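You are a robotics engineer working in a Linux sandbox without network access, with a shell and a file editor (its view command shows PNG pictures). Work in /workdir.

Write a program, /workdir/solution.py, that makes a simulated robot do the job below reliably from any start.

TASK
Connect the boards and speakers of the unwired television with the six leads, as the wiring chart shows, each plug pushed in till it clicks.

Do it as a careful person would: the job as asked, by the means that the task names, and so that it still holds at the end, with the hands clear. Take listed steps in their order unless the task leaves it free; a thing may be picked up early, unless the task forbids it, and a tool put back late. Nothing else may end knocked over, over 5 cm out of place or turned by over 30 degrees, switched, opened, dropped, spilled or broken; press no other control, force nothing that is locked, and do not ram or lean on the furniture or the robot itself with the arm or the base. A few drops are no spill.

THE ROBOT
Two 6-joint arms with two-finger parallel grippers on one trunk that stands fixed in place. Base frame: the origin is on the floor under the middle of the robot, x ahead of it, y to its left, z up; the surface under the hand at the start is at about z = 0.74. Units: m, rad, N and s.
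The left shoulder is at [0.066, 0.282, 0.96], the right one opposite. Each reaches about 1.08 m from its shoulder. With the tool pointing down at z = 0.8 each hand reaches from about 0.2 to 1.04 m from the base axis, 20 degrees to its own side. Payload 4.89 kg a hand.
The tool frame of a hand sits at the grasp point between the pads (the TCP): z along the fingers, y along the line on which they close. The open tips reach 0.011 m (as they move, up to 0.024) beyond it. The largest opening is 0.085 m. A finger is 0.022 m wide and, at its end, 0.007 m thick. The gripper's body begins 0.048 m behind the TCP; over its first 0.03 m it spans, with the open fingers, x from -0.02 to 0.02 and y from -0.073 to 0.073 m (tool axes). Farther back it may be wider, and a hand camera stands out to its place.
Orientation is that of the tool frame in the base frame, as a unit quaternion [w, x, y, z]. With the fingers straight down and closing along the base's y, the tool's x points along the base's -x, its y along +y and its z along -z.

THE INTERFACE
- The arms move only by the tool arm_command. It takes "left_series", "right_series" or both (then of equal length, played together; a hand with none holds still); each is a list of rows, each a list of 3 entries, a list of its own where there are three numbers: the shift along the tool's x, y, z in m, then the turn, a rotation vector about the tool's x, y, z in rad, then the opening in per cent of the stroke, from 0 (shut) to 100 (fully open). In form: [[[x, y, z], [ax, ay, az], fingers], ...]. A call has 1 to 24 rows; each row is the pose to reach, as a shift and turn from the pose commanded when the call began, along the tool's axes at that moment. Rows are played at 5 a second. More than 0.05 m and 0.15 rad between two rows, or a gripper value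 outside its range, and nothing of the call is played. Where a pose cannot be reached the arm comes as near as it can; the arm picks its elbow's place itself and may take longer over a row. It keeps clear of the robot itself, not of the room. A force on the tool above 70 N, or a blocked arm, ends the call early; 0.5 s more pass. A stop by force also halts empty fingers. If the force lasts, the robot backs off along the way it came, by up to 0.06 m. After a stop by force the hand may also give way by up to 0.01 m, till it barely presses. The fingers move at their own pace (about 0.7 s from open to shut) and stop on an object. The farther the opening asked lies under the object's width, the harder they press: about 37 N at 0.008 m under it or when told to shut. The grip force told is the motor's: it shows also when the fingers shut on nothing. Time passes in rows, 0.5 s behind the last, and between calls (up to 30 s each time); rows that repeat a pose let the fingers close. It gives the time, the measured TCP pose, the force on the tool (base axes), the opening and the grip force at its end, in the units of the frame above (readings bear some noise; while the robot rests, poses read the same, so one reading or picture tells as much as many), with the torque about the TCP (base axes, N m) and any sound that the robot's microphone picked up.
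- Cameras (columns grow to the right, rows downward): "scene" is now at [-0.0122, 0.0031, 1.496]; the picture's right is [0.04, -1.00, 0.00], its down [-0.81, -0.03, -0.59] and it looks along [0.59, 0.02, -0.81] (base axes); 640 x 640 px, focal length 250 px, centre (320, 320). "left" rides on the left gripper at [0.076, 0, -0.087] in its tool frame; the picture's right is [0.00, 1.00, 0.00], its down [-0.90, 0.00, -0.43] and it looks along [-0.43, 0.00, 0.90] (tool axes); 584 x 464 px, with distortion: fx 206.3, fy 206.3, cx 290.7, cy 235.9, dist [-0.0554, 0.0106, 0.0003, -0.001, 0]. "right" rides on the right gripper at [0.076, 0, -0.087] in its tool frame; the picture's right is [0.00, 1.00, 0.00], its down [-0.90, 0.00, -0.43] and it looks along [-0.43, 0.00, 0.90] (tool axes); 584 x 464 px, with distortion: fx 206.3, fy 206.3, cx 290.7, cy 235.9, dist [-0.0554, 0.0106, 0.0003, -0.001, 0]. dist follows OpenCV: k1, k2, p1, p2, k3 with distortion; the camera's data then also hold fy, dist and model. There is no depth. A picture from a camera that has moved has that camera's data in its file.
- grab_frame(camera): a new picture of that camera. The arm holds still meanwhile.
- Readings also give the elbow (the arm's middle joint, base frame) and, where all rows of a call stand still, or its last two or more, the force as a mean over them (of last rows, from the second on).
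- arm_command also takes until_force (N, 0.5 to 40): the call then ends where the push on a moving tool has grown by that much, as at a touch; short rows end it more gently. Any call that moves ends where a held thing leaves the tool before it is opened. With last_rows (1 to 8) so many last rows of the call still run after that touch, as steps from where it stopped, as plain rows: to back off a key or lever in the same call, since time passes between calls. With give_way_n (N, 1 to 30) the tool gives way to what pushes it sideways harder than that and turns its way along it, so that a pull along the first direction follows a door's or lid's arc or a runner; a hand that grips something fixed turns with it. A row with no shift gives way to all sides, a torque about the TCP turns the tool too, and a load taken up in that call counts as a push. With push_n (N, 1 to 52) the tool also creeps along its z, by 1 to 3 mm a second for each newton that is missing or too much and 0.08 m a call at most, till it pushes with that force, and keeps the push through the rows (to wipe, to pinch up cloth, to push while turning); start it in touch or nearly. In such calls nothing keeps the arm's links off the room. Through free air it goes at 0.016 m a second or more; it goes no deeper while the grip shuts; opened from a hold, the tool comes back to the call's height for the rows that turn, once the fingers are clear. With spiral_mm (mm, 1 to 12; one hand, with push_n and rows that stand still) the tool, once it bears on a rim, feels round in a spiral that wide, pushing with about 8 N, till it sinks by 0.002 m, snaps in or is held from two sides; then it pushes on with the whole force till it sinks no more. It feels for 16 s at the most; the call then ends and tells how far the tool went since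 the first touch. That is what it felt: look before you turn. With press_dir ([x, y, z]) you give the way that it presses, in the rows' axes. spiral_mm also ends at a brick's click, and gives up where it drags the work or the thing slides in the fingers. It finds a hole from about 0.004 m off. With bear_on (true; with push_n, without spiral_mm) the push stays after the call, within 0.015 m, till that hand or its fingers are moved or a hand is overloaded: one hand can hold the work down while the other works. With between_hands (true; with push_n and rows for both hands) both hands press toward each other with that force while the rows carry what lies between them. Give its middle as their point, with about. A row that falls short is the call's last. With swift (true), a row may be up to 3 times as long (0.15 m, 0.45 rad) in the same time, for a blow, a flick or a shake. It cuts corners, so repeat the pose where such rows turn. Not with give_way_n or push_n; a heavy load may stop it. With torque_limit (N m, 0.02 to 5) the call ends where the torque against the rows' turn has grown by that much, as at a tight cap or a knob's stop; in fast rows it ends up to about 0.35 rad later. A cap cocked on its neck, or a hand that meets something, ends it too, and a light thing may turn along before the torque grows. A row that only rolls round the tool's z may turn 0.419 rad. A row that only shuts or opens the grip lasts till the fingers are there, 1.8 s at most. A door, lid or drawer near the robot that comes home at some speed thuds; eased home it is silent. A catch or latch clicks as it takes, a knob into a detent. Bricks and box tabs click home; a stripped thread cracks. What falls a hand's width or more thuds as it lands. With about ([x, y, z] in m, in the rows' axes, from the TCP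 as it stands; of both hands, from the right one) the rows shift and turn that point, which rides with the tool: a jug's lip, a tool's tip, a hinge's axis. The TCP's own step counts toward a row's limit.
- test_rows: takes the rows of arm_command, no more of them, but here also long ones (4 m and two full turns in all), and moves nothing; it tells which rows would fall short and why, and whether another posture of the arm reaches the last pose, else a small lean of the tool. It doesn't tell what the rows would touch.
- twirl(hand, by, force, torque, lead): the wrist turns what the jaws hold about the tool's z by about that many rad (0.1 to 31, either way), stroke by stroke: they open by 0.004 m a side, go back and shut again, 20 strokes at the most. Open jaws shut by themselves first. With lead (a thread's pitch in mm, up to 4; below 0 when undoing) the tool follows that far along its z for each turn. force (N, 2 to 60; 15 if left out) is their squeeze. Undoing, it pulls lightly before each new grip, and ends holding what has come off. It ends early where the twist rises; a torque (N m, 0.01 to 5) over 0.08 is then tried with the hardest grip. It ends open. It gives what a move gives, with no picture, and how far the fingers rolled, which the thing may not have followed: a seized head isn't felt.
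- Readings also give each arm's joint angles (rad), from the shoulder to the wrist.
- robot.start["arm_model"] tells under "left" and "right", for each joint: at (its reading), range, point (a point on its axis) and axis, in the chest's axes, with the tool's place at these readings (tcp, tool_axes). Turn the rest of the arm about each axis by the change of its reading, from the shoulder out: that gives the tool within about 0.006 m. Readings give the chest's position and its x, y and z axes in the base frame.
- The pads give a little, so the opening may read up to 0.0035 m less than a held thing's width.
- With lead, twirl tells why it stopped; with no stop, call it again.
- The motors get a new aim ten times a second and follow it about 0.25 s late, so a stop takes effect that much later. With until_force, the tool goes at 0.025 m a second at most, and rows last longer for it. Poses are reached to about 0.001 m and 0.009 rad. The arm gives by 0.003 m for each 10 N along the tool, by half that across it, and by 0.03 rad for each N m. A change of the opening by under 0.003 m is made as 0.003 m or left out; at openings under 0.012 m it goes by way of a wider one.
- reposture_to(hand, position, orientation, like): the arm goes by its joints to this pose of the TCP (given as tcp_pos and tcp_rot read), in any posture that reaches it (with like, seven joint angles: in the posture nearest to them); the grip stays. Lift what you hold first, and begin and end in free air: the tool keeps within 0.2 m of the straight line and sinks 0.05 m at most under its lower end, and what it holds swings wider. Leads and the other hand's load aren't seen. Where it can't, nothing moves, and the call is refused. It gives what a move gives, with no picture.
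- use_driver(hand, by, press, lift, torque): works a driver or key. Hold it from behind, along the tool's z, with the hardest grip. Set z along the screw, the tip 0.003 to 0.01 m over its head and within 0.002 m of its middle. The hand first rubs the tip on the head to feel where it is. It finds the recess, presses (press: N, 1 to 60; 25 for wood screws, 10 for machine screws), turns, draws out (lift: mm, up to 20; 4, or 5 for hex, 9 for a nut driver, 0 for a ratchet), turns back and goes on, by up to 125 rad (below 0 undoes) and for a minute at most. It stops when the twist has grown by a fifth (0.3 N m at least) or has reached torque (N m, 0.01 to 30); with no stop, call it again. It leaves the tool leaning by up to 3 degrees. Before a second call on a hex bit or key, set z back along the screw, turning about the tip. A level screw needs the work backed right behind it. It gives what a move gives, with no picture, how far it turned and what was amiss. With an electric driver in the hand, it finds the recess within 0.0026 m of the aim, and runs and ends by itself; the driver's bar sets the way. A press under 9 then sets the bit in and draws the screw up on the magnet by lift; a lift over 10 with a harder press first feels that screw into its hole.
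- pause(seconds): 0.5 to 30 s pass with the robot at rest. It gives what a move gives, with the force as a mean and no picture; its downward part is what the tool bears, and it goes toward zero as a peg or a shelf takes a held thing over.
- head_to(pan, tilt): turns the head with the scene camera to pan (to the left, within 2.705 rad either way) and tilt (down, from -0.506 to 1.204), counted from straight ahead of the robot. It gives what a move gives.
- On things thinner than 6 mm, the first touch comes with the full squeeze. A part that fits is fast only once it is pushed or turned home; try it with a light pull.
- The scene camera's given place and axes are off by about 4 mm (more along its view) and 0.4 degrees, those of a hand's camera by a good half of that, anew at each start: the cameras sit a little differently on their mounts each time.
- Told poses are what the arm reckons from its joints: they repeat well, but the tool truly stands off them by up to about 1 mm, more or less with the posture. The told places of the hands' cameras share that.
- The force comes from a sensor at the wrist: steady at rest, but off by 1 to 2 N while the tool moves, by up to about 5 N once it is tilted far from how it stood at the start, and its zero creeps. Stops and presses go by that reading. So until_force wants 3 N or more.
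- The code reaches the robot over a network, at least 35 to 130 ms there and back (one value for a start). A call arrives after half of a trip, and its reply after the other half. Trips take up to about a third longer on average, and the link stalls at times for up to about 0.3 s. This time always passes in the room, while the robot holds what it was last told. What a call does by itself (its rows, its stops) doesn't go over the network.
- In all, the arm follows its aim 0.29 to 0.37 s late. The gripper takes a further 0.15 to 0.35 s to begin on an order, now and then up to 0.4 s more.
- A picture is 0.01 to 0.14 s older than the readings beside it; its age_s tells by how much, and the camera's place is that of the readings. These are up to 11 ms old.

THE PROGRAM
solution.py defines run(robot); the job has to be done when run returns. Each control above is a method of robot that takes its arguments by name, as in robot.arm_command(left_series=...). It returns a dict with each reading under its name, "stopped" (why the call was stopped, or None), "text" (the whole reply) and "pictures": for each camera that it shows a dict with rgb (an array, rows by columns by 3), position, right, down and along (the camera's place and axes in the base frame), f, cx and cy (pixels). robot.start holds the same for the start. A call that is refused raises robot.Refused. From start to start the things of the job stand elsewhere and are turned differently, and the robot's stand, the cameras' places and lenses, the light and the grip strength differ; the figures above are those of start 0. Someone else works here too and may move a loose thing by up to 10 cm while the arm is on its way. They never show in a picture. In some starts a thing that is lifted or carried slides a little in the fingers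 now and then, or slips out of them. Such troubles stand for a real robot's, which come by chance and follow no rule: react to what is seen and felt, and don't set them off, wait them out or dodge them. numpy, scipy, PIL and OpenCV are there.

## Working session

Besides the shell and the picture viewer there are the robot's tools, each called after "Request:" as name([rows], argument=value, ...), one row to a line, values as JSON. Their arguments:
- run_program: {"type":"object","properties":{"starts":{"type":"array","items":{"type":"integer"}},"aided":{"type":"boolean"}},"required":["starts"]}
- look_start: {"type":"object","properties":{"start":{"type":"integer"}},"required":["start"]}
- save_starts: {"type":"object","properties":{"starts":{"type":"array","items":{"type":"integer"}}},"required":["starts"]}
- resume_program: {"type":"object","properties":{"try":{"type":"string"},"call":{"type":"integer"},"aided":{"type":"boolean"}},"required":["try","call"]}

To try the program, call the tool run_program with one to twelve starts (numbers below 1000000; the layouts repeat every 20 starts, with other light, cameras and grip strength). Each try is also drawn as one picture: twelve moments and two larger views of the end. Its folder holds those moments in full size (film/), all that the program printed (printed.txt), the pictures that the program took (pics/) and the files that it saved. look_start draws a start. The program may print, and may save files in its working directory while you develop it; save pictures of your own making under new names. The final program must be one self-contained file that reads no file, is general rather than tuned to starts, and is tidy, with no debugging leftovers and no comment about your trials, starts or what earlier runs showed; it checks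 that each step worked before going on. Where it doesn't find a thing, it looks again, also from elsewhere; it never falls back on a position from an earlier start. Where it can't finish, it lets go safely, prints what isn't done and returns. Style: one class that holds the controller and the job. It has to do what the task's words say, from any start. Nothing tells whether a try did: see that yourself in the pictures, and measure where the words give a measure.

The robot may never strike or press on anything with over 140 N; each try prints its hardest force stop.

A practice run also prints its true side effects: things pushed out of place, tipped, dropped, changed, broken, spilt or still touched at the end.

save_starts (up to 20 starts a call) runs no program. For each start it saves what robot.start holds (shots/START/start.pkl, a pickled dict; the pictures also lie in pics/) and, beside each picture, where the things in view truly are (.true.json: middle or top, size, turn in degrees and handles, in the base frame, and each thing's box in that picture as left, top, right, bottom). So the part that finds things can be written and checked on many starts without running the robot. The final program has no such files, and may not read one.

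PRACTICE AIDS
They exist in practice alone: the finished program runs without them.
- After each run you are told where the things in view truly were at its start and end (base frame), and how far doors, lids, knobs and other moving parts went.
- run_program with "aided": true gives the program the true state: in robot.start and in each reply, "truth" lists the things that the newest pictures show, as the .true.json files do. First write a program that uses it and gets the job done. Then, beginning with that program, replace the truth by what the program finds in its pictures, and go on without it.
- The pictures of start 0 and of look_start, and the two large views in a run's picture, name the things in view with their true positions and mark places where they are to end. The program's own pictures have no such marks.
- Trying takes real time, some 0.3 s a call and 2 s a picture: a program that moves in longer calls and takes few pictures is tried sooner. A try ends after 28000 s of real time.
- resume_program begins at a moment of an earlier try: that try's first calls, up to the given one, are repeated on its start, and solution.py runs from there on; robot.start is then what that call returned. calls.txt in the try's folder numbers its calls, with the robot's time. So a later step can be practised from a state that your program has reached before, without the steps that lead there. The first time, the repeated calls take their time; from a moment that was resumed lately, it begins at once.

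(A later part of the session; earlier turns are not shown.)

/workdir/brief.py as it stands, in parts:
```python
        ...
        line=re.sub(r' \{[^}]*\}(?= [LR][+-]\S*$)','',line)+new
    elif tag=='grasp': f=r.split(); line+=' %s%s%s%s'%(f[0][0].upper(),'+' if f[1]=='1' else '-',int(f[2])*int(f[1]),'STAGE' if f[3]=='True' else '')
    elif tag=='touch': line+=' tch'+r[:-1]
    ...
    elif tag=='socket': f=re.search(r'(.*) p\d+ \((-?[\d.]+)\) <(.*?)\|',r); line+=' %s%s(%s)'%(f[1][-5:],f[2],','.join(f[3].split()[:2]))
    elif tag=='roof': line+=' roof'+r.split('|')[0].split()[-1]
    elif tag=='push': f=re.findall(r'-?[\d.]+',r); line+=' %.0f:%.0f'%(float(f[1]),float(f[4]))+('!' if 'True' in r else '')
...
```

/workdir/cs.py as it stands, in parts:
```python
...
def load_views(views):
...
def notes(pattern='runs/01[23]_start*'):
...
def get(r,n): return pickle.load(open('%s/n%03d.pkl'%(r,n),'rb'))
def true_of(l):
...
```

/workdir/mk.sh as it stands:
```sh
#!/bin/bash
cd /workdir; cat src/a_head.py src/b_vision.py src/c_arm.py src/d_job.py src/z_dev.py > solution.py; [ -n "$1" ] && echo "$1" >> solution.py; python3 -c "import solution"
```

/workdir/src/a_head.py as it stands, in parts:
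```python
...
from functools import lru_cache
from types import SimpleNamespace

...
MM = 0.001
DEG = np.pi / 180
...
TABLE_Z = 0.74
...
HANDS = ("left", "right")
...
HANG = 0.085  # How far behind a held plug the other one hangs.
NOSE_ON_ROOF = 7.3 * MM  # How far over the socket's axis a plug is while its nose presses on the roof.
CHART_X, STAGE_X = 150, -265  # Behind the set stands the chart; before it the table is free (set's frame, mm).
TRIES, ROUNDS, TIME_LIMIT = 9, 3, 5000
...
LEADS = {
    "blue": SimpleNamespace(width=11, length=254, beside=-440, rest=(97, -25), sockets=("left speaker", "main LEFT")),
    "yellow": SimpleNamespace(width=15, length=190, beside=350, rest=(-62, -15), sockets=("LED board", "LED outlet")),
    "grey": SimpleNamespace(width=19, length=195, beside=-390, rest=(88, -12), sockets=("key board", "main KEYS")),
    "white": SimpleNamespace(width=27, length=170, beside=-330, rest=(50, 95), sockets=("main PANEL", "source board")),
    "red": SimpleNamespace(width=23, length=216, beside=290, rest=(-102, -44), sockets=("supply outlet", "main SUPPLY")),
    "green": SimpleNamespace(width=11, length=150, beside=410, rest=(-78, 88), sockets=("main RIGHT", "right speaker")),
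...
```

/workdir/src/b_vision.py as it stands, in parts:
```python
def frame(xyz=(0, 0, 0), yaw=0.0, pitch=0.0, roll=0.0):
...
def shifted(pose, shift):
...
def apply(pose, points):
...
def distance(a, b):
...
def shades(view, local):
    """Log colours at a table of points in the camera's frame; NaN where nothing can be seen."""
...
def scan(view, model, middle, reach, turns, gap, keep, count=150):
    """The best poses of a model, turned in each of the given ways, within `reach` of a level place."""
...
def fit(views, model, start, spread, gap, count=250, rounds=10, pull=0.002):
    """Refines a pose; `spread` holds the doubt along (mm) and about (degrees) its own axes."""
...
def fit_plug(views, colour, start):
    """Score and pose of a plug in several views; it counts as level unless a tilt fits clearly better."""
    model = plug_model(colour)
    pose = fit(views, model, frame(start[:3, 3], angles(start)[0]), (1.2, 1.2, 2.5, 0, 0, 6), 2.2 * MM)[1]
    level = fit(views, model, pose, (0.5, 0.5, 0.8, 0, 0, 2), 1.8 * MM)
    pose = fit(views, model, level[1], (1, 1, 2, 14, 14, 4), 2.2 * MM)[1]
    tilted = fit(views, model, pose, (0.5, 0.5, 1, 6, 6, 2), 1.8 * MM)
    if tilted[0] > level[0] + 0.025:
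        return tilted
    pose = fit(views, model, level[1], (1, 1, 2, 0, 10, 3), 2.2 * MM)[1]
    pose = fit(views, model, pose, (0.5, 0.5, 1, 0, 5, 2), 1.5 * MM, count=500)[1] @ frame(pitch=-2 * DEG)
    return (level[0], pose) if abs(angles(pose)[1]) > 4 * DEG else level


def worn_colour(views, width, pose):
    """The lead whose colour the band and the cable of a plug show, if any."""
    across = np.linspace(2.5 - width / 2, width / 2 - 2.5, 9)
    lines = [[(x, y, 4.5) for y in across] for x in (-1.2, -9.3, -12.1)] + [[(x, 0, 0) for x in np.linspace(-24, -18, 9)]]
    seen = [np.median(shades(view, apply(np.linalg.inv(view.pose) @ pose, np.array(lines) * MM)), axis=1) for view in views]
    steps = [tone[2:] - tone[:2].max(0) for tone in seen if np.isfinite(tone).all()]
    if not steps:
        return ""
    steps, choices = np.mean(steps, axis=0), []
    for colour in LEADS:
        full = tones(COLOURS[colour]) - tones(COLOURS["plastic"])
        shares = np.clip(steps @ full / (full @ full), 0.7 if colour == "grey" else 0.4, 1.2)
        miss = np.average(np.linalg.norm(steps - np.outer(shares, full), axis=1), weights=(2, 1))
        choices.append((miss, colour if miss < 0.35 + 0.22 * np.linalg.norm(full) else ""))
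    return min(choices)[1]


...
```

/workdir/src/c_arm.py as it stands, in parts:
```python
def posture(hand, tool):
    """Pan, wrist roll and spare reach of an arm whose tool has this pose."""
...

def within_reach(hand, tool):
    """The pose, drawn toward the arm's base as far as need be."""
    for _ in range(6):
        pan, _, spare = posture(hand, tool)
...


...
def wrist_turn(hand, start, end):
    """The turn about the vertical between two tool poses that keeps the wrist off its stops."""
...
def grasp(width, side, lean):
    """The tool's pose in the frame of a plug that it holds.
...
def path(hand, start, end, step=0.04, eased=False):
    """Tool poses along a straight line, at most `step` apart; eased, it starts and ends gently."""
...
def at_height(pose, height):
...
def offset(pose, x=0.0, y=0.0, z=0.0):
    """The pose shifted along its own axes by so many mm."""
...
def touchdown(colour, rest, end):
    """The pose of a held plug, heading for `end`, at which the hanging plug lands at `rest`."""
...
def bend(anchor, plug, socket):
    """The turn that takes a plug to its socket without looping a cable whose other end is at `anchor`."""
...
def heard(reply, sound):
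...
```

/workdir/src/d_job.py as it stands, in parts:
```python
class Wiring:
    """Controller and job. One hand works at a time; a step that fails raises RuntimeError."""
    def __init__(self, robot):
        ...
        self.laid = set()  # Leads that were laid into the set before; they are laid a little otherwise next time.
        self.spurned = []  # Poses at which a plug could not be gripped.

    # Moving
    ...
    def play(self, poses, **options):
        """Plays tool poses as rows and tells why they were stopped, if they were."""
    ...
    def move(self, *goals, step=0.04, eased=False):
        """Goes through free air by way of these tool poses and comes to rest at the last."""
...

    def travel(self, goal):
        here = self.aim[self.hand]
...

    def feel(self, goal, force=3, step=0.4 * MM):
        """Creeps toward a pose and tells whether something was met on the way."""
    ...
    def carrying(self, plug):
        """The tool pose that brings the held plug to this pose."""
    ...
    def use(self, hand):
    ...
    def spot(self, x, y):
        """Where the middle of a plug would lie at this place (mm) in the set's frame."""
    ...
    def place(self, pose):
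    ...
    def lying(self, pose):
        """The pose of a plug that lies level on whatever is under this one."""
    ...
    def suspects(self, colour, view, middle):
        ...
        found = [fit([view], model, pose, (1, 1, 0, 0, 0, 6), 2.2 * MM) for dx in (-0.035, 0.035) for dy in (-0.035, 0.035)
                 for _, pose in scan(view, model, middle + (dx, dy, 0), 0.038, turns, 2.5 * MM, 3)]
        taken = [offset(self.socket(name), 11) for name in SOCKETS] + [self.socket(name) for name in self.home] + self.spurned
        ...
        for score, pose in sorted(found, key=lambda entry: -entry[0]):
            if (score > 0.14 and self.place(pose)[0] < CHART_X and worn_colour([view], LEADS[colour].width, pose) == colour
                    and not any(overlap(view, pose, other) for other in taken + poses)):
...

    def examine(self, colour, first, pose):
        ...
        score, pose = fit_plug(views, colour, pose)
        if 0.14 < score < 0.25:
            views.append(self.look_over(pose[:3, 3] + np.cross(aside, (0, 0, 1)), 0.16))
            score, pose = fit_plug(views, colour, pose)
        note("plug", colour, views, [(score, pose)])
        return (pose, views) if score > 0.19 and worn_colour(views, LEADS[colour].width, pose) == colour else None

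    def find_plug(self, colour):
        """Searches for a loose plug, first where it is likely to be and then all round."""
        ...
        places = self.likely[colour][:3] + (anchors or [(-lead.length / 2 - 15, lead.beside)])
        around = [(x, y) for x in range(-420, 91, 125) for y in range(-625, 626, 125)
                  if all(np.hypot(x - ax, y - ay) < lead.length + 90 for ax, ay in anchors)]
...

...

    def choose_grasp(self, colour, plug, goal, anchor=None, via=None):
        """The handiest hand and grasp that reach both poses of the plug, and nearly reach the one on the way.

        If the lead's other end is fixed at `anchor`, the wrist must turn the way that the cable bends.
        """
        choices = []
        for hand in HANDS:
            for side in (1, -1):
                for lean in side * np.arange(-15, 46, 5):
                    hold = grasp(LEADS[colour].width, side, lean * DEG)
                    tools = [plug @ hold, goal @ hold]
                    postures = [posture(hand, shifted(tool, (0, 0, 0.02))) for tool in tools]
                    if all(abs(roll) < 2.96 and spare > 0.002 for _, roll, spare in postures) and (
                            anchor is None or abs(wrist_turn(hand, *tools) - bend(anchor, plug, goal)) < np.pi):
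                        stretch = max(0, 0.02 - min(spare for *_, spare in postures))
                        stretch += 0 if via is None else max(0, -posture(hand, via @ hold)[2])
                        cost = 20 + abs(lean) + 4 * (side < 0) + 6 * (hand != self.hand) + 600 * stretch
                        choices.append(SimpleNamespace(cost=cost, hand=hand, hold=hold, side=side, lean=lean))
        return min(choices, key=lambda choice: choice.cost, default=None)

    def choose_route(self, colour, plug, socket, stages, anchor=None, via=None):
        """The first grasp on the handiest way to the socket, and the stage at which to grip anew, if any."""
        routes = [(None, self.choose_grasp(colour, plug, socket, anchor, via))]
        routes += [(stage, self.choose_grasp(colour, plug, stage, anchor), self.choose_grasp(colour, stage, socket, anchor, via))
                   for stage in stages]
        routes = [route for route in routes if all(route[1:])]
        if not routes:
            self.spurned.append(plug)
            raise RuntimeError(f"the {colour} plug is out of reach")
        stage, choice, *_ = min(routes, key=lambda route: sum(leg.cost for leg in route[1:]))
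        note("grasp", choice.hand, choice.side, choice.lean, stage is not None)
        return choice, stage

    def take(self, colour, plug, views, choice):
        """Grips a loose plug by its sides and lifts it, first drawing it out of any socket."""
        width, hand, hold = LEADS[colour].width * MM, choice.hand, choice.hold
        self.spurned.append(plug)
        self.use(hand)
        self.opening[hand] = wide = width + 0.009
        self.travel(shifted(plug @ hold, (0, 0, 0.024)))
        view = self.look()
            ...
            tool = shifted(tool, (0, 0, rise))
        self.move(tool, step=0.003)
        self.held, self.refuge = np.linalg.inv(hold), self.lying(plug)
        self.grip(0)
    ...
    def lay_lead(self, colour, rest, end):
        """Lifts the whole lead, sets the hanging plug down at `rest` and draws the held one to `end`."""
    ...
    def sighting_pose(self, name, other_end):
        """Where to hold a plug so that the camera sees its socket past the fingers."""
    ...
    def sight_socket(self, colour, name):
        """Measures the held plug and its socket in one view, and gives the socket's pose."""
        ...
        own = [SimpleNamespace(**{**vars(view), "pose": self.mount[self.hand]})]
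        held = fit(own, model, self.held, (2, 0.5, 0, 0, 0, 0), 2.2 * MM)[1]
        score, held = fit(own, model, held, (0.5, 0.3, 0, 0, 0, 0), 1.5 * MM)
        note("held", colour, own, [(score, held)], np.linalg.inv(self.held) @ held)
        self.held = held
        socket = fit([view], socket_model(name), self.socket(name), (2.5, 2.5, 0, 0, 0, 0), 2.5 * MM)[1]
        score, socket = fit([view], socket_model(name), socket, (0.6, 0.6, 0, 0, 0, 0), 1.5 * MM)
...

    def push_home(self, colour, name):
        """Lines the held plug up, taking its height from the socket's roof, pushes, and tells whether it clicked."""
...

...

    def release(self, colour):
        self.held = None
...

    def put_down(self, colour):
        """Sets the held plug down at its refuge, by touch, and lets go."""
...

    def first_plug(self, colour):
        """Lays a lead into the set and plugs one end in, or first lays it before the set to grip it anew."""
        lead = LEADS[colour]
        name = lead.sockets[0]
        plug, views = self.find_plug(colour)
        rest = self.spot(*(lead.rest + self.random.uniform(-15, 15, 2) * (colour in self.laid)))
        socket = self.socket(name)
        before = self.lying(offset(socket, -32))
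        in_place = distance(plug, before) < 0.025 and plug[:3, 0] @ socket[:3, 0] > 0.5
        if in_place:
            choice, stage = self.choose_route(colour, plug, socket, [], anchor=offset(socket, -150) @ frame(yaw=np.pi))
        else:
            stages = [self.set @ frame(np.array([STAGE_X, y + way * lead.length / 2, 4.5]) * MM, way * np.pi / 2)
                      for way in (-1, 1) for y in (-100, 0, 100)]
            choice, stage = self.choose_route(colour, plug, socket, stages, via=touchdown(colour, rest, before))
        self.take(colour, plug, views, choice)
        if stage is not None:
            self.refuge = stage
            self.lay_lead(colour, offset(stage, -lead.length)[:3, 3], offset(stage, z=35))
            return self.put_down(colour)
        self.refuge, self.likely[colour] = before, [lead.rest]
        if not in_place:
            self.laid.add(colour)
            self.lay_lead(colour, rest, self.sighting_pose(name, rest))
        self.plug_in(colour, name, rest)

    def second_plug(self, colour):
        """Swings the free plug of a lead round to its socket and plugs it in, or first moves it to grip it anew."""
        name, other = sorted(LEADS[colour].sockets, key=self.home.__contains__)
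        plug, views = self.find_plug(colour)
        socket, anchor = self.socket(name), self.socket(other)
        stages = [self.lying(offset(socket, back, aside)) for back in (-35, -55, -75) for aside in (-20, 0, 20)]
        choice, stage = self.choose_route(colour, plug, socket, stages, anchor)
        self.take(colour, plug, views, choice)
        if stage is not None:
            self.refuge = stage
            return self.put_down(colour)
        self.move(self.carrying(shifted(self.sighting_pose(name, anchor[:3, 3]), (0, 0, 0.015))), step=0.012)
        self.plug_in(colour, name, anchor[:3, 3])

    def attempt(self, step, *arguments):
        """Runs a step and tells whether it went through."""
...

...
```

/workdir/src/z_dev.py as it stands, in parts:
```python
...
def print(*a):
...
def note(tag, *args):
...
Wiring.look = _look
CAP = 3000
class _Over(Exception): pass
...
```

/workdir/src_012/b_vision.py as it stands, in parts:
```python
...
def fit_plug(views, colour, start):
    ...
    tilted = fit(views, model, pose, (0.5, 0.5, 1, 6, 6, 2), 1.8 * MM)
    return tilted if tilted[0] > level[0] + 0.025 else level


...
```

```bash
cd /workdir; python3 - <<'E'
def sub(f,a,b):
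    s=open('src/'+f).read(); assert s.count(a)==1,(f,a,s.count(a)); open('src/'+f,'w').write(s.replace(a,b))
def block(f,a,b,new):
    s=open('src/'+f).read(); i=s.index(a); j=s.index(b,i); open('src/'+f,'w').write(s[:i]+new+s[j:])
block('b_vision.py','    if tilted[0] > level[0] + 0.025:\n','\n\ndef worn_colour','    return tilted if tilted[0] > level[0] + 0.025 else level\n')
block('b_vision.py','def worn_colour','    steps, choices = np.mean','''def worn_colour(views, width, pose):
    """The lead whose colour the band and the cable of a plug show, if its top is plain plastic otherwise."""
    across = np.linspace(2 - width / 2, width / 2 - 2, 9)
    lines = [[(x, y, 4.5) for x in np.linspace(-9, -1.5, 9)] for y in across[[0, -1]]]
    lines += [[(x, y, 4.5) for y in across] for x in (-1.2, -9.3, -12.1)] + [[(x, 0, 0) for x in np.linspace(-24, -18, 9)]]
    seen = [shades(view, apply(np.linalg.inv(view.pose) @ pose, np.array(lines) * MM)) for view in views]
    seen = [np.median(tone, axis=1) for tone in seen if np.isfinite(tone).all() and tone[:4].mean(-1).std() < 0.11]
    if 2 * len(seen) < len(views):
        return ""
    steps = [tone[4:] - tone[2:4].max(0) for tone in seen]
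''')
sub('a_head.py','rest=(-102, -44)','rest=(-112, -28)')
sub('a_head.py','NOSE_ON_ROOF = 7.3 * MM  # How far over the socket\'s axis a plug is while its nose presses on the roof.\n','')
J='d_job.py'
sub(J,'''pose in scan(view, model, middle + (dx, dy, 0), 0.038, turns, 2.5 * MM, 3)]''','''pose in scan(view, model, middle + (dx, dy, 0), 0.038, turns, 2.5 * MM, 4)]''')
sub(J,'if (score > 0.14 and self.place','if (score > 0.12 and self.place')
sub(J,'if 0.14 < score < 0.25:','if 0.11 < score < 0.25:')
sub(J,'np.cross(aside, (0, 0, 1)), 0.16))','np.cross(aside, (0, 0, 1.4)), 0.16))')
sub(J,'if score > 0.19 and worn','if score > 0.16 and worn')
sub(J,'''        around = [(x, y)''','''        places += [np.add(places[0], step) for step in ((40, 0), (-40, 0), (0, 40), (0, -40))]
        around = [(x, y)''')
sub(J,'''    def travel(self, goal):''','''    def arrive(self, *goals, step):
        """Like move, where the last pose has to be met closely."""
        self.move(*goals, step=step)
        if distance(self.tool(), goals[-1]) > 2.5 * MM:
            raise RuntimeError("the arm does not reach far enough")

    def travel(self, goal):''')
block(J,'    def choose_grasp(','    def take(','''    def choose_grasp(self, colour, plug, goal, anchor=None, via=None):
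        """The handiest hand and grasp that reach both poses of the plug, and nearly reach the one on the way.

        If the lead's other end is fixed at `anchor`, the wrist must turn the way that the cable bends.
        For more reach the plug may be taken with a slight roll, which it follows as the fingers close.
        """
        choices = []
        for hand, side, lean in product(HANDS, (1, -1), range(-15, 46, 5)):
            hold = grasp(LEADS[colour].width, side, side * lean * DEG)
            for roll in (0, 4, -4, 8, -8) if spare_reach(hand, goal @ hold) > 0.002 else ():
                tools = [plug @ frame(roll=roll * DEG) @ hold, goal @ hold]
                spare = min(spare_reach(hand, tool) for tool in tools)
                if spare > 0.002 and (anchor is None or abs(wrist_turn(hand, *tools) - bend(anchor, plug, goal)) < np.pi):
                    stretch = max(0, 0.02 - spare) + (0 if via is None else max(0, -posture(hand, via @ hold)[2]))
                    cost = 20 + abs(lean) + 2 * abs(roll) + 4 * (side < 0) + 6 * (hand != self.hand) + 600 * stretch
                    choices.append(SimpleNamespace(cost=cost, hand=hand, hold=hold, roll=roll * DEG, side=side, lean=side * lean))
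        return min(choices, key=lambda choice: choice.cost, default=None)

    def choose_route(self, colour, plug, socket, rest):
        """The first grasp on the handiest way to the socket, and where before the set to grip anew, if anywhere."""
        via = touchdown(colour, rest, offset(socket, -14))
        routes = [(None, self.choose_grasp(colour, plug, socket, via=via))]
        for way, y in product((-1, 1), (-100, 0, 100)):
            stage = self.set @ frame(np.array([STAGE_X, y + way * LEADS[colour].length / 2, 4.5]) * MM, way * np.pi / 2)
            routes.append((stage, self.choose_grasp(colour, plug, stage), self.choose_grasp(colour, stage, socket, via=via)))
        routes = [route for route in routes if all(route[1:])]
        return min(routes, key=lambda route: sum(leg.cost for leg in route[1:]), default=(None, None))[:2]

''')
sub(J,'''        width, hand, hold = LEADS[colour].width * MM, choice.hand, choice.hold
        self.spurned.append(plug)
        self.use(hand)
        self.opening[hand] = wide = width + 0.009
''','''        self.spurned.append(plug)
        if choice is None:
            raise RuntimeError(f"the {colour} plug is out of reach")
        note("grasp", choice.hand, choice.side, choice.lean, round(choice.roll / DEG))
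        width, hold = LEADS[colour].width * MM, frame(roll=choice.roll) @ choice.hold
        self.use(choice.hand)
        self.opening[self.hand] = wide = width + 0.008
''')
sub(J,'''        self.move(tool, step=0.003)
        self.held, self.refuge = np.linalg.inv(hold), self.lying(plug)''','''        self.arrive(tool, step=0.003)
        self.held, self.refuge = np.linalg.inv(choice.hold), self.lying(plug)''')
sub(J,'''        held = fit(own, model, self.held, (2, 0.5, 0, 0, 0, 0), 2.2 * MM)[1]
''','''        held = max((fit(own, model, offset(self.held, x), (1.5, 0.5, 0, 0, 0, 0), 2.2 * MM, rounds=6) for x in (-4, 0, 4, 8)),
                   key=lambda entry: entry[0])[1]
''')
sub(J,'''        self.held = held
        socket = fit(''','''        slide, self.held = (np.linalg.inv(self.held) @ held)[0, 3] / MM, held
        if not -3.5 < slide < 5:
            raise RuntimeError(f"the {colour} plug has slid in the fingers")
        socket = fit(''')
block(J,'    def push_home(','    def release(','''    def relative(self, socket):
        """Where (mm) the held plug is in the frame of a socket."""
        return (np.linalg.inv(socket) @ self.tool() @ self.held)[:3, 3] / MM

    def touch_roof(self, socket, x, z):
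        """Lowers the held plug from (x, z) onto a socket's roof and gives the height of the touch (all in mm)."""
        above = self.carrying(offset(socket, x, 0, z))
        self.move(at_height(self.aim[self.hand], max(above[2, 3], self.aim[self.hand][2, 3])),
                  at_height(above, max(above[2, 3], self.aim[self.hand][2, 3])), above, step=0.008)
        if not self.feel(shifted(above, (0, 0, -12 * MM))):
            raise RuntimeError("the plug missed the roof of its socket")
        return self.relative(socket)[2]

    def gauge(self, socket):
        """Finds the held plug's height and pitch from where its body and then its nose touch the socket's roof."""
        body = self.touch_roof(socket, 5, 16)
        nose = self.touch_roof(socket, -2.8, body + 1.5)
        excess = body - nose - 1.8
        pitch = -excess / (7.8 if excess > 0 else 5.8)
        note("roof", round(body, 2), round(nose, 2), round(pitch / DEG, 1))
        if abs(pitch) > 0.35:
            raise RuntimeError("the plug sits askew in the fingers")
        level = offset(self.held, z=7.3 + pitch * (2.8 if excess > 0 else 5.8) - nose)
        self.move(shifted(self.aim[self.hand], (0, 0, 3 * MM)), step=0.004)
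        for share in (1, 0.75, 0.5, 0.25, 0):
            self.held = level @ frame(pitch=share * pitch)
            if spare_reach(self.hand, self.carrying(socket)) > -0.002:
                return

    def plug_in(self, colour, name):
        """Lines the held plug up with its socket and pushes, each time harder, till it clicks."""
        socket = self.sight_socket(colour, name)
        self.gauge(socket)
        self.arrive(*(self.carrying(offset(socket, x, 0, z)) for x, z in ((-12, 10.5), (-12, 0), (-9, 0))), step=0.004)
        depth = 0
        for beyond, step in ((4.5, 5), (9, 20), (13, 20)):
            self.play(path(self.hand, self.aim[self.hand], self.carrying(offset(socket, depth + beyond)), step * MM))
            clicked, depth = heard(self.state, "snap"), self.relative(socket)[0]
            note("push", beyond, self.relative(socket), -np.array(self.state[self.hand + "_force"]) @ socket[:3, :3], clicked)
            self.play([self.carrying(offset(socket, depth if clicked else depth - 2))] * 2)
            if clicked or heard(self.state, "snap"):
                self.home.add(name)
                self.set = shifted(self.set, max(depth - 1, 0) * MM * socket[:3, 0])
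                return self.release(colour)
        self.set_known = False
        self.move(self.carrying(offset(socket, depth - 12)), step=2 * MM)
        raise RuntimeError(f"the {colour} plug did not click into the {name} socket")

''')
block(J,'    def first_plug(','    def attempt(','''    def first_plug(self, colour):
        """Lays a lead into the set and plugs one end in, or first lays it before the set to grip it anew."""
        lead = LEADS[colour]
        name = lead.sockets[0]
        plug, views = self.find_plug(colour)
        rest = self.spot(*(lead.rest + self.random.uniform(-12, 12, 2) * (colour in self.laid)))
        socket = self.socket(name)
        before = self.lying(offset(socket, -32))
        in_place = (distance(plug, before) < 0.025 and plug[:3, 0] @ socket[:3, 0] > 0.5
                    and self.choose_grasp(colour, plug, socket, offset(socket, -150) @ frame(yaw=np.pi)))
        stage, choice = (None, in_place) if in_place else self.choose_route(colour, plug, socket, rest)
        self.take(colour, plug, views, choice)
        if stage is not None:
            note("stage", colour)
            self.refuge = stage
            self.lay_lead(colour, offset(stage, -lead.length)[:3, 3], offset(stage, z=35))
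            return self.put_down(colour)
        self.refuge, self.likely[colour] = before, [lead.rest]
        if in_place:
            self.approach(name, rest)
        else:
            self.laid.add(colour)
            self.lay_lead(colour, rest, self.sighting_pose(name, rest))
        self.plug_in(colour, name)

    def second_plug(self, colour):
        """Swings the free plug of a lead round to its socket and plugs it in."""
        name, other = sorted(LEADS[colour].sockets, key=self.home.__contains__)
        self.spurned = self.spurned[1:]
        plug, views = self.find_plug(colour)
        anchor = self.socket(other)
        self.take(colour, plug, views, self.choose_grasp(colour, plug, self.socket(name), anchor))
        self.approach(name, anchor[:3, 3])
        self.plug_in(colour, name)

    def approach(self, name, other_end):
        tool = self.carrying(self.sighting_pose(name, other_end))
        self.move(shifted(tool, (0, 0, 0.015)), tool, step=0.012)

''')
sub(J,'        self.spurned = self.spurned[1:]\n','        self.spurned = []\n')
sub('c_arm.py','def within_reach(','''def spare_reach(hand, tool):
    """How much farther an arm could reach, a little over this pose; below zero if its wrist is near a stop."""
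    _, roll, spare = posture(hand, shifted(tool, (0, 0, 0.02)))
    return spare if abs(roll) < 2.96 else -1.0


def within_reach(''')
sub('a_head.py','from types import','from itertools import product\nfrom types import')
sub('z_dev.py','CAP = 3000','CAP = 3300')
s=open('brief.py').read()
s=s.replace("""int(f[2])*int(f[1]),'STAGE' if f[3]=='True' else '')""","""int(f[2])*int(f[1]),'' if f[3] in('0','False') else 'r'+f[3])""")
s=s.replace("""line+=' roof'+r.split('|')[0].split()[-1]""","""f=r.split(); line+=' roof%.1f/%.0f'%(float(f[1]),float(f[2]))\n    elif tag=='stage': line+=' STAGE'""")
open('brief.py','w').write(s)
E
cat > inj_pitch.txt <<'E'
def inject(job):
    global fit_plug
    fp=fit_plug; tk=job.take; rng=np.random.default_rng(int(1e4*job.aim['left'][0,3]))
    def take(colour,plug,views,choice):
        global fit_plug
        e=rng.uniform(-9,9)*DEG*(job.set[0,3]<0.77)
        fit_plug=lambda *a:(lambda s,p:(s,p@frame((-.008,0,0),pitch=e)@frame((.008,0,0))))(*fp(*a))
        try: return tk(colour,plug,views,choice)
        finally: fit_plug=fp
    job.take=take
E
./mk.sh "$(cat inj_pitch.txt)"; cat > t19.py <<'E'
from solution import *
import solution; solution.note=lambda *a:None
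from builtins import print
class R: start={h+k:v for h in HANDS for k,v in(('_tcp_pos',[.5,0,1]),('_tcp_rot',[0,0,1,0]))}
P2={'blue':(88,-36,-78),'yellow':(-60,-26,-92),'grey':(104,-13,-14),'white':(48,115,111),'red':(-90,-42,-150),'green':(-76,100,98)}
f=lambda ch:' %s%s%d%s'%(ch.hand[0].upper(),'+-'[ch.side<0],ch.side*ch.lean,'r%d'%round(ch.roll/DEG) if ch.roll else '') if ch else ' NONE'
for sx,sy in [(.846,.03),(.846,.08),(.846,.13),(.796,.08),(.696,.08),(.746,.08),(.746,.18)]:
    j=Wiring(R); j.set=frame((sx,sy,TABLE_Z)); out=''
    for c,l in LEADS.items():
        plug=j.set@frame(np.array([-l.length/2+12-(15 if c=='blue' else 0),l.beside,11])*MM,np.pi); s=j.socket(l.sockets[0]); rest=j.spot(*l.rest); out+=' | '+c[:3]
        s2=j.socket(l.sockets[1]); p2=j.set@frame(np.array([*P2[c][:2],27.5])*MM,P2[c][2]*DEG)
        for k in range(3):
            st,ch=j.choose_route(c,plug,s,rest); out+=f(ch); j.hand=ch.hand
            if st is None: break
            plug=st; out+='>%.0f'%j.place(st)[1]
        ch=j.choose_grasp(c,p2,s2,s); out+=f(ch); j.hand=ch.hand if ch else j.hand
    print(sx,sy,out)
E
time python3 t19.py; OMP_NUM_THREADS=1 python3 - <<'E' 2>/dev/null
from cs import *
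import collections; C=collections.Counter(); N=list(notes())
for (r,n,tag,c,l),prev in zip(N[1:],N):
    if tag=='plug' and prev[2]!='before':
        t=true_of(l); ok=t is not None and np.abs(t[:2]).max()<4; _,name,views,found,*_=get(r,n)
        if found[0][0]>.16: C[c,bool(ok),worn_colour(load_views(views),LEADS[c].width,found[0][1])==c]+=1
print(sorted(C.items()))
E
```

```text
0.846 0.03  | blu R+0>-227 L+-10 L+25 | yel L+0 L-0 | gre R+-10 L--15 | whi R+0>-185 R-40 L+15r-8 | red L+0 R+-10 | gre L+0 L+0
0.846 0.08  | blu R+0>-227 L+-5 L+20 | yel L+0 L-0 | gre R+0>-198 L+0 L--10 | whi R+0>-185 L+35 L+10 | red L+0 L+15 | gre L+0 L+0
0.846 0.13  | blu R+0>-227 L+-5 L+10 | yel L+0 L-0 | gre R+0>-198 L+0 L--5 | whi R+0>-185 L+25 L--5 | red L+0 L+5 | gre L+0 L+0
0.796 0.08  | blu R+0>-227 L+0 L+0 | yel L+0 L-0 | gre R+-5 L-0 | whi R+0>-185 L+10 L+0 | red L+0 L+0 | gre L+0 L+0
0.696 0.08  | blu R+0 R+0 | yel L+0 L-0 | gre R+0 R+0 | whi R+0 L+0 | red L+0 L+0 | gre L+0 L+0
0.746 0.08  | blu R+0>-227 L+0 L+0 | yel L+0 L-0 | gre R+0 R+5 | whi L+-5 L+0 | red L+0 L+0 | gre L+0 L+0
0.746 0.18  | blu L+0 L+0 | yel L+0 L-0 | gre L+0 L-0 | whi L+0 L-0 | red L+0 L+0 | gre L+0 L+0
[(('blue', True, True), 33), (('green', False, True), 3), (('green', True, True), 22), (('grey', True, True), 36), (('red', True, True), 49), (('white', False, False), 15), (('white', True, False), 2), (('white', True, True), 40), (('yellow', True, True), 28)]
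real	0m44.558s
user	0m44.729s
sys	0m0.056s
```

Request:
run_program(starts=[61,62,79,44,48,52,36], aided=true)

```text
start 61: the program ran to its end; ended at 1355 s after 601 calls; force stops 0; side effects: none; picture: runs/015_start61/film.png
truly, at the start (base frame, m): white lead middle [0.862, -0.246, 0.751]; white lead plug middle [0.768, -0.246, 0.752], turned 0.0 degrees; white lead plug middle [0.957, -0.248, 0.752], turned 178.0 degrees; red lead middle [0.84, 0.37, 0.751]; red lead plug middle [0.723, 0.37, 0.752], turned 0.0 degrees; red lead plug middle [0.957, 0.37, 0.752], turned -180.0 degrees; yellow lead middle [0.84, 0.43, 0.751]; yellow lead plug middle [0.736, 0.43, 0.752], turned 5.0 degrees; yellow lead plug middle [0.944, 0.43, 0.752], turned 175.0 degrees; grey lead middle [0.862, -0.306, 0.751]; grey lead plug middle [0.755, -0.305, 0.752], turned -3.0 degrees; grey lead plug middle [0.968, -0.308, 0.752], turned -179.0 degrees; blue lead middle [0.861, -0.361, 0.75]; blue lead plug middle [0.725, -0.36, 0.752], turned -7.0 degrees; blue lead plug middle [0.998, -0.363, 0.752], turned 179.0 degrees; green lead middle [0.84, 0.49, 0.751]
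truly, at the end (base frame, m): white lead middle [0.897, 0.084, 0.773]; white lead plug middle [0.919, 0.008, 0.778], turned 7.0 degrees; white lead plug middle [0.933, 0.12, 0.778], turned 105.0 degrees; red lead middle [0.899, 0.1, 0.781]; red lead plug middle [0.878, 0.198, 0.778], turned -97.0 degrees; red lead plug middle [0.876, 0.005, 0.778], turned 133.0 degrees; yellow lead middle [0.788, 0.178, 0.773]; yellow lead plug middle [0.754, 0.256, 0.778], turned -88.0 degrees; yellow lead plug middle [0.83, 0.195, 0.778], turned 23.0 degrees; grey lead middle [0.799, 0.078, 0.773]; grey lead plug middle [0.712, 0.087, 0.778], turned 80.0 degrees; grey lead plug middle [0.835, 0.003, 0.778], turned 121.0 degrees; blue lead middle [0.796, 0.126, 0.77]; blue lead plug middle [0.798, 0.001, 0.778], turned -89.0 degrees; green lead middle [0.733, 0.04, 0.773]; green lead plug middle [0.764, -0.001, 0.778], turned 79.0 degrees
the blue plug did not click into the left speaker socket | the blue plug did not click into the left speaker socket | the white plug did not click into the main PANEL socket | All twelve plugs are home. | real 2971 s

start 62: the program ran to its end; ended at 1184 s after 511 calls; force stops 0; side effects: none; picture: runs/015_start62/film.png
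truly, at the start (base frame, m): white lead middle [0.829, -0.282, 0.751]; white lead plug middle [0.735, -0.283, 0.752], turned 1.0 degrees; white lead plug middle [0.923, -0.281, 0.752], turned 180.0 degrees; red lead middle [0.84, 0.32, 0.751]; red lead plug middle [0.723, 0.32, 0.752], turned 0.0 degrees; red lead plug middle [0.957, 0.32, 0.752], turned -180.0 degrees; yellow lead middle [0.84, 0.38, 0.751]; yellow lead plug middle [0.736, 0.38, 0.752], turned 5.0 degrees; yellow lead plug middle [0.944, 0.38, 0.752], turned 175.0 degrees; grey lead middle [0.83, -0.342, 0.751]; grey lead plug middle [0.723, -0.343, 0.752], turned -2.0 degrees; grey lead plug middle [0.936, -0.341, 0.752], turned -178.0 degrees; blue lead middle [0.83, -0.397, 0.75]; blue lead plug middle [0.694, -0.398, 0.752], turned -5.0 degrees; blue lead plug middle [0.967, -0.395, 0.752], turned 180.0 degrees; green lead middle [0.84, 0.44, 0.751]
truly, at the end (base frame, m): white lead middle [0.908, 0.041, 0.773]; white lead plug middle [0.946, 0.077, 0.778], turned 114.0 degrees; red lead middle [0.911, 0.059, 0.78]; red lead plug middle [0.893, 0.157, 0.778], turned -42.0 degrees; red lead plug middle [0.886, -0.036, 0.778], turned 36.0 degrees; yellow lead middle [0.8, 0.139, 0.772]; yellow lead plug middle [0.771, 0.217, 0.778], turned -72.0 degrees; yellow lead plug middle [0.845, 0.155, 0.778], turned -53.0 degrees; grey lead middle [0.811, 0.039, 0.773]; grey lead plug middle [0.724, 0.05, 0.778], turned 86.0 degrees; grey lead plug middle [0.845, -0.037, 0.778], turned 2.0 degrees; blue lead middle [0.807, 0.088, 0.77]; blue lead plug middle [0.736, 0.165, 0.778], turned 31.0 degrees; blue lead plug middle [0.808, -0.039, 0.778], turned -1.0 degrees; green lead middle [0.744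, 0.002, 0.773]; green lead plug middle [0.774, -0.04, 0.778], turned 122.0 degrees
the blue plug did not click into the left speaker socket | All twelve plugs are home. | real 2535 s

start 79: the program ran to its end; ended at 1176 s after 504 calls; force stops 0; side effects: none; picture: runs/015_start79/film.png
truly, at the start (base frame, m): white lead middle [0.84, -0.205, 0.751]; white lead plug middle [0.746, -0.202, 0.752], turned -1.0 degrees; white lead plug middle [0.934, -0.208, 0.752], turned 177.0 degrees; red lead middle [0.84, 0.42, 0.751]; red lead plug middle [0.723, 0.42, 0.752], turned 0.0 degrees; red lead plug middle [0.957, 0.42, 0.752], turned -180.0 degrees; yellow lead middle [0.84, 0.48, 0.751]; yellow lead plug middle [0.736, 0.48, 0.752], turned 5.0 degrees; yellow lead plug middle [0.944, 0.48, 0.752], turned 175.0 degrees; grey lead middle [0.838, -0.265, 0.751]; grey lead plug middle [0.732, -0.262, 0.752], turned -4.0 degrees; grey lead plug middle [0.945, -0.268, 0.752], turned 180.0 degrees; blue lead middle [0.837, -0.32, 0.75]; blue lead plug middle [0.7, -0.316, 0.752], turned -8.0 degrees; blue lead plug middle [0.973, -0.324, 0.752], turned 178.0 degrees; green lead middle [0.84, 0.54, 0.751]
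truly, at the end (base frame, m): white lead middle [0.938, 0.134, 0.772]; white lead plug middle [0.938, 0.059, 0.778], turned -25.0 degrees; white lead plug middle [0.957, 0.17, 0.778], turned -150.0 degrees; red lead middle [0.913, 0.15, 0.772]; red lead plug middle [0.908, 0.251, 0.778], turned -20.0 degrees; red lead plug middle [0.894, 0.059, 0.778], turned 51.0 degrees; yellow lead middle [0.815, 0.236, 0.772]; yellow lead plug middle [0.788, 0.316, 0.778], turned -94.0 degrees; yellow lead plug middle [0.86, 0.251, 0.778], turned -81.0 degrees; grey lead middle [0.822, 0.136, 0.773]; grey lead plug middle [0.736, 0.15, 0.778], turned 26.0 degrees; grey lead plug middle [0.853, 0.059, 0.778], turned 68.0 degrees; blue lead middle [0.82, 0.185, 0.77]; blue lead plug middle [0.816, 0.059, 0.778], turned -3.0 degrees; green lead middle [0.753, 0.101, 0.773]; green lead plug middle [0.782, 0.059, 0.778], turned 88.0 degrees
All twelve plugs are home. | real 2568 s

start 44: the program ran to its end; ended at 885 s after 395 calls; force stops 0; side effects: none; picture: runs/015_start44/film.png
truly, at the start (base frame, m): white lead middle [0.746, -0.194, 0.751]; white lead plug middle [0.651, -0.194, 0.752], turned 0.0 degrees; white lead plug middle [0.84, -0.195, 0.752], turned 179.0 degrees; red lead middle [0.74, 0.42, 0.751]; red lead plug middle [0.623, 0.42, 0.752], turned 0.0 degrees; red lead plug middle [0.857, 0.42, 0.752], turned -180.0 degrees; yellow lead middle [0.74, 0.48, 0.751]; yellow lead plug middle [0.636, 0.48, 0.752], turned 5.0 degrees; yellow lead plug middle [0.844, 0.48, 0.752], turned 175.0 degrees; grey lead middle [0.745, -0.254, 0.751]; grey lead plug middle [0.639, -0.254, 0.752], turned -3.0 degrees; grey lead plug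 middle [0.852, -0.255, 0.752], turned -179.0 degrees; blue lead middle [0.745, -0.309, 0.75]; blue lead plug middle [0.608, -0.308, 0.752], turned -6.0 degrees; blue lead plug middle [0.881, -0.31, 0.752], turned 179.0 degrees; green lead middle [0.74, 0.54, 0.751]
truly, at the end (base frame, m): white lead middle [0.839, 0.132, 0.772]; white lead plug middle [0.838, 0.058, 0.778], turned -35.0 degrees; white lead plug middle [0.857, 0.169, 0.778], turned -154.0 degrees; red lead middle [0.813, 0.148, 0.772]; red lead plug middle [0.807, 0.25, 0.778], turned -112.0 degrees; red lead plug middle [0.794, 0.058, 0.778], turned 80.0 degrees; yellow lead middle [0.714, 0.235, 0.773]; yellow lead plug middle [0.687, 0.314, 0.778], turned -86.0 degrees; yellow lead plug middle [0.759, 0.249, 0.778], turned -45.0 degrees; grey lead middle [0.722, 0.134, 0.774]; grey lead plug middle [0.635, 0.148, 0.778], turned 82.0 degrees; grey lead plug middle [0.753, 0.057, 0.778], turned 50.0 degrees; blue lead middle [0.72, 0.183, 0.77]; blue lead plug middle [0.716, 0.057, 0.778], turned 44.0 degrees; green lead middle [0.654, 0.1, 0.773]; green lead plug middle [0.682, 0.057, 0.778], turned 96.0 degrees
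All twelve plugs are home. | real 2188 s

start 48: the program ran to its end; ended at 987 s after 432 calls; force stops 0; side effects: none; picture: runs/015_start48/film.png
truly, at the start (base frame, m): white lead middle [0.717, -0.252, 0.751]; white lead plug middle [0.622, -0.25, 0.752], turned -1.0 degrees; white lead plug middle [0.811, -0.254, 0.752], turned 178.0 degrees; red lead middle [0.69, 0.37, 0.751]; red lead plug middle [0.573, 0.37, 0.752], turned 0.0 degrees; red lead plug middle [0.807, 0.37, 0.752], turned -180.0 degrees; yellow lead middle [0.69, 0.43, 0.751]; yellow lead plug middle [0.586, 0.43, 0.752], turned 5.0 degrees; yellow lead plug middle [0.794, 0.43, 0.752], turned 175.0 degrees; grey lead middle [0.715, -0.312, 0.751]; grey lead plug middle [0.609, -0.309, 0.752], turned -4.0 degrees; grey lead plug middle [0.822, -0.315, 0.752], turned -180.0 degrees; blue lead middle [0.714, -0.367, 0.75]; blue lead plug middle [0.577, -0.364, 0.752], turned -7.0 degrees; blue lead plug middle [0.85, -0.37, 0.752], turned 178.0 degrees; green lead middle [0.69, 0.49, 0.751]
truly, at the end (base frame, m): white lead middle [0.768, 0.084, 0.773]; white lead plug middle [0.787, 0.009, 0.778], turned 146.0 degrees; white lead plug middle [0.808, 0.119, 0.778], turned -93.0 degrees; red lead middle [0.773, 0.102, 0.781]; red lead plug middle [0.758, 0.2, 0.778], turned -72.0 degrees; red lead plug middle [0.744, 0.008, 0.778], turned 106.0 degrees; yellow lead middle [0.663, 0.186, 0.773]; yellow lead plug middle [0.637, 0.265, 0.778], turned -117.0 degrees; yellow lead plug middle [0.709, 0.2, 0.778], turned -116.0 degrees; grey lead middle [0.672, 0.085, 0.773]; grey lead plug middle [0.585, 0.099, 0.778], turned 156.0 degrees; grey lead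 plug middle [0.703, 0.008, 0.778], turned 169.0 degrees; blue lead middle [0.67, 0.135, 0.77]; blue lead plug middle [0.666, 0.008, 0.778], turned -84.0 degrees; green lead middle [0.603, 0.051, 0.773]; green lead plug middle [0.632, 0.009, 0.779], turned 92.0 degrees
the white plug has slid in the fingers | All twelve plugs are home. | real 2311 s

start 52: the program ran to its end; ended at 985 s after 436 calls; force stops 0; side effects: none; picture: runs/015_start52/film.png
truly, at the start (base frame, m): white lead middle [0.664, -0.195, 0.751]; white lead plug middle [0.57, -0.202, 0.752], turned 5.0 degrees; white lead plug middle [0.758, -0.189, 0.752], turned -177.0 degrees; red lead middle [0.69, 0.42, 0.751]; red lead plug middle [0.573, 0.42, 0.752], turned 0.0 degrees; red lead plug middle [0.807, 0.42, 0.752], turned -180.0 degrees; yellow lead middle [0.69, 0.48, 0.751]; yellow lead plug middle [0.586, 0.48, 0.752], turned 5.0 degrees; yellow lead plug middle [0.794, 0.48, 0.752], turned 175.0 degrees; grey lead middle [0.669, -0.255, 0.751]; grey lead plug middle [0.562, -0.263, 0.752], turned 2.0 degrees; grey lead plug middle [0.775, -0.248, 0.752], turned -174.0 degrees; blue lead middle [0.673, -0.31, 0.75]; blue lead plug middle [0.536, -0.32, 0.752], turned -2.0 degrees; blue lead plug middle [0.809, -0.3, 0.752], turned -177.0 degrees; green lead middle [0.69, 0.54, 0.751]
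truly, at the end (base frame, m): white lead middle [0.787, 0.127, 0.773]; white lead plug middle [0.789, 0.052, 0.778], turned -10.0 degrees; white lead plug middle [0.809, 0.162, 0.778], turned -164.0 degrees; red lead middle [0.774, 0.143, 0.781]; red lead plug middle [0.759, 0.243, 0.778], turned -89.0 degrees; red lead plug middle [0.745, 0.051, 0.778], turned 111.0 degrees; yellow lead middle [0.666, 0.229, 0.773]; yellow lead plug middle [0.64, 0.309, 0.778], turned -117.0 degrees; yellow lead plug middle [0.711, 0.243, 0.778], turned -107.0 degrees; grey lead middle [0.673, 0.129, 0.773]; grey lead plug middle [0.587, 0.143, 0.778], turned 100.0 degrees; grey lead plug middle [0.704, 0.051, 0.778], turned 42.0 degrees; blue lead middle [0.672, 0.178, 0.77]; blue lead plug middle [0.667, 0.052, 0.778], turned 35.0 degrees; green lead middle [0.605, 0.095, 0.773]; green lead plug middle [0.633, 0.052, 0.779], turned 93.0 degrees
the red plug did not click into the main SUPPLY socket | All twelve plugs are home. | real 2366 s

start 36: the program ran to its end; ended at 1017 s after 449 calls; force stops 0; side effects: none; picture: runs/015_start36/film.png
truly, at the start (base frame, m): white lead middle [0.76, -0.241, 0.751]; white lead plug middle [0.666, -0.237, 0.752], turned -2.0 degrees; white lead plug middle [0.854, -0.246, 0.752], turned 176.0 degrees; red lead middle [0.74, 0.37, 0.751]; red lead plug middle [0.623, 0.37, 0.752], turned 0.0 degrees; red lead plug middle [0.857, 0.37, 0.752], turned -180.0 degrees; yellow lead middle [0.74, 0.43, 0.751]; yellow lead plug middle [0.636, 0.43, 0.752], turned 5.0 degrees; yellow lead plug middle [0.844, 0.43, 0.752], turned 175.0 degrees; grey lead middle [0.757, -0.301, 0.751]; grey lead plug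 middle [0.651, -0.296, 0.752], turned -5.0 degrees; grey lead plug middle [0.864, -0.307, 0.752], turned 179.0 degrees; blue lead middle [0.754, -0.356, 0.75]; blue lead plug middle [0.618, -0.349, 0.752], turned -9.0 degrees; blue lead plug middle [0.891, -0.363, 0.752], turned 176.0 degrees; green lead middle [0.74, 0.49, 0.751]
truly, at the end (base frame, m): white lead middle [0.816, 0.085, 0.774]; white lead plug middle [0.856, 0.12, 0.778], turned -173.0 degrees; white lead plug middle [0.836, 0.009, 0.778], turned -159.0 degrees; red lead middle [0.821, 0.102, 0.781]; red lead plug middle [0.806, 0.201, 0.778], turned -72.0 degrees; red lead plug middle [0.792, 0.009, 0.778], turned 90.0 degrees; yellow lead middle [0.712, 0.186, 0.772]; yellow lead plug middle [0.758, 0.201, 0.778], turned -109.0 degrees; grey lead middle [0.72, 0.086, 0.773]; grey lead plug middle [0.634, 0.099, 0.778], turned -27.0 degrees; grey lead plug middle [0.751, 0.009, 0.778], turned 5.0 degrees; blue lead middle [0.718, 0.135, 0.769]; blue lead plug middle [0.714, 0.008, 0.778], turned 125.0 degrees; green lead middle [0.652, 0.051, 0.773]; green lead plug middle [0.68, 0.008, 0.778], turned 88.0 degrees; green lead plug middle [0.624, 0.008, 0.778], turned 77.0 degrees
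something is in the fingers' way at the white plug | All twelve plugs are home. | real 2296 s
```

```bash
cd /workdir; cat > gauge.py <<'E'
import re,sys,glob,numpy as np
rows=[]
for r in sorted(glob.glob('runs/%s_start*'%sys.argv[1])):
    L=open(r+'/log.txt').read().split('\n'); out=''
    for i,l in enumerate(L):
        m=re.search(r' held (\w+) .*TRUE\((\S+),(\S+),(\S+) p(\S+)\)',l)
        if m and ' roof ' in L[i+2]:
            b,n,p=map(float,L[i+2].split()[-3:]); k=0
            while ' push ' in L[i+3+k]: k+=1
            ok=not 'Trouble' in L[i+3+k]
            out+=' %s%s:%.0f%s'%(m[1][0],m[5],p,'' if k==1 and ok else '(%d%s)'%(k,'' if ok else 'X')); rows.append((float(m[5]),p,b-n))
    print(r[-2:],out)
R=np.array(rows)
for lo,hi in((-20,-6.5),(-6.5,-2.5),(-2.5,-.5),(-.5,.5),(.5,2.5),(2.5,6.5),(6.5,20)):
    s=R[(R[:,0]>lo)&(R[:,0]<hi)]
    if len(s): print(lo,hi,len(s),'true %.1f est %.1f sd %.1f  diff %.2f'%(s[:,0].mean(),s[:,1].mean(),(s[:,1]-s[:,0]).std(),s[:,2].mean()))
E
python3 gauge.py 015; python3 brief.py 015_61 015_62 015_52 015_48 015_36 | grep -E -B1 "Trouble|==" | grep -v "^--" | cut -c1-250
```

```text
36  b-3:-5 b6:2 y4:-1(2) y8:5 g5:3(2) g3:2 w-5:-7 w5:4 r7:6(2) r1:-1
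44  b-7:-10 b1:-4 y-8:-10 y-2:-4 g-6:-8 g4:1 w-1:-2 w-6:-7 r-1:-3 r2:1 g4:1 g19:14(2)
48  b-7:-6 b-7:-9 y-7:-10 y6:1 g-9:-10 g-6:-9 w-3:-11 w0:0 r4:1(2) r-2:-4
52  b3:2 b5:3 y-5:-7 y4:1 g-5:-4 g9:5 w4:-1 w-6:-9 r-3:-6 r12:2(3X) r1:0(2) g8:3 g12:10
61  b4:-6(3X) b1:-7(3X) b20:16 b0:-1 y0:-2 y-2:-2 g0:-2 g0:-2 w-3:-4(3X) w0:-2(3) w0:-2 r0:-2 r-4:-6 g0:-2
62  b11:-7(3X) b0:-2 b0:-2 y0:-2 y0:-2 g0:-1 g0:-1(2) w-1:-1 w0:-2 r-3:-3 r5:4 g0:-0 g11:9
79  b11:6 b0:-2 y0:-0 y0:-3(2) g3:-1 g0:-2(2) w0:-4(2) w0:1 r0:-0 r5:3(2) g0:-5 g12:9
-20 -6.5 6 true -7.5 est -9.2 sd 1.3  diff 3.05
-6.5 -2.5 13 true -4.5 est -6.6 sd 1.9  diff 2.70
-2.5 -0.5 6 true -1.5 est -2.6 sd 1.0  diff 2.15
-0.5 0.5 25 true 0.0 est -1.5 sd 1.3  diff 2.01
0.5 2.5 5 true 1.2 est -2.0 sd 2.7  diff 2.08
2.5 6.5 17 true 4.4 est 1.1 sd 2.3  diff 1.70
6.5 20 11 true 10.9 est 5.6 sd 4.6  diff 1.26
== 015_61
13 c46 R blue [0.47] L+-10 {0.35 -264,-227,4,-90 T-0,-0,1 p10} tch0.2 w11 held0.16(0.1 T-1,-0,1 p4) eaker0.35(0.6,-2.2) roof6.9/-6 -2:16 1:18 10:11
  Trouble: the blue plug did not click into the left speaker socket
30 c94 L blue [0.30] L+0 {0.25 -52,134,28,174,22,1 T-0,-1,1 p25} w11 held0.22(0.1 T-1,-0,-0 p1) eaker0.37(0.2,-2.0) roof7.4/-7 0:11 6:11 16:12
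  Trouble: the blue plug did not click into the left speaker socket
126 c336 R white [0.54] L+20 {0.48 -265,-186,6,-91,1,-4 T0,-0,-1 p0} tch-0.2 w27 held0.16(1.6 T-1,0,-0 p-3) PANEL0.39(3.0,0.9) roof8.6/-4 -3:17 -2:18 4:14
  Trouble: the white plug did not click into the main PANEL socket
  All twelve plugs are home.
== 015_62
14 c46 R blue [0.37] L+-10 {0.33 -266,-228,5,-91 T-2,0,0 p11} tch-1.1 w11 held0.22(-1.6 T-0,-0,2 p11) eaker0.44(1.2,-0.0) roof7.2/-7 -2:18 1:19 10:11
  Trouble: the blue plug did not click into the left speaker socket
  All twelve plugs are home.
== 015_52
118 c282 L red [0.42] L+0 {0.34 -81,-52,29,-149,-7,0 T-1,-0,0 p5} tch2.0 w23 held0.24(1.7 T-3,0,-2 p12) UPPLY0.45(1.0,1.1) roof10.4/2 -1:15 1:19 8:15
  Trouble: the red plug did not click into the main SUPPLY socket
  All twelve plugs are home.
== 015_48
93 c233 R white [0.53] L+0 {0.42 50,116,26,109,2,0 T-0,0,3 p1} tch2.0 w27 held0.10(8.7 T-8,2,0 p-3)
  Trouble: the white plug has slid in the fingers
  All twelve plugs are home.
== 015_36
82 c206 L white [0.56] L+0 {0.55 -83,-317,12,177,-8,0 T-1,0,1 p0} tch11.6
  Trouble: something is in the fingers' way at the white plug
```

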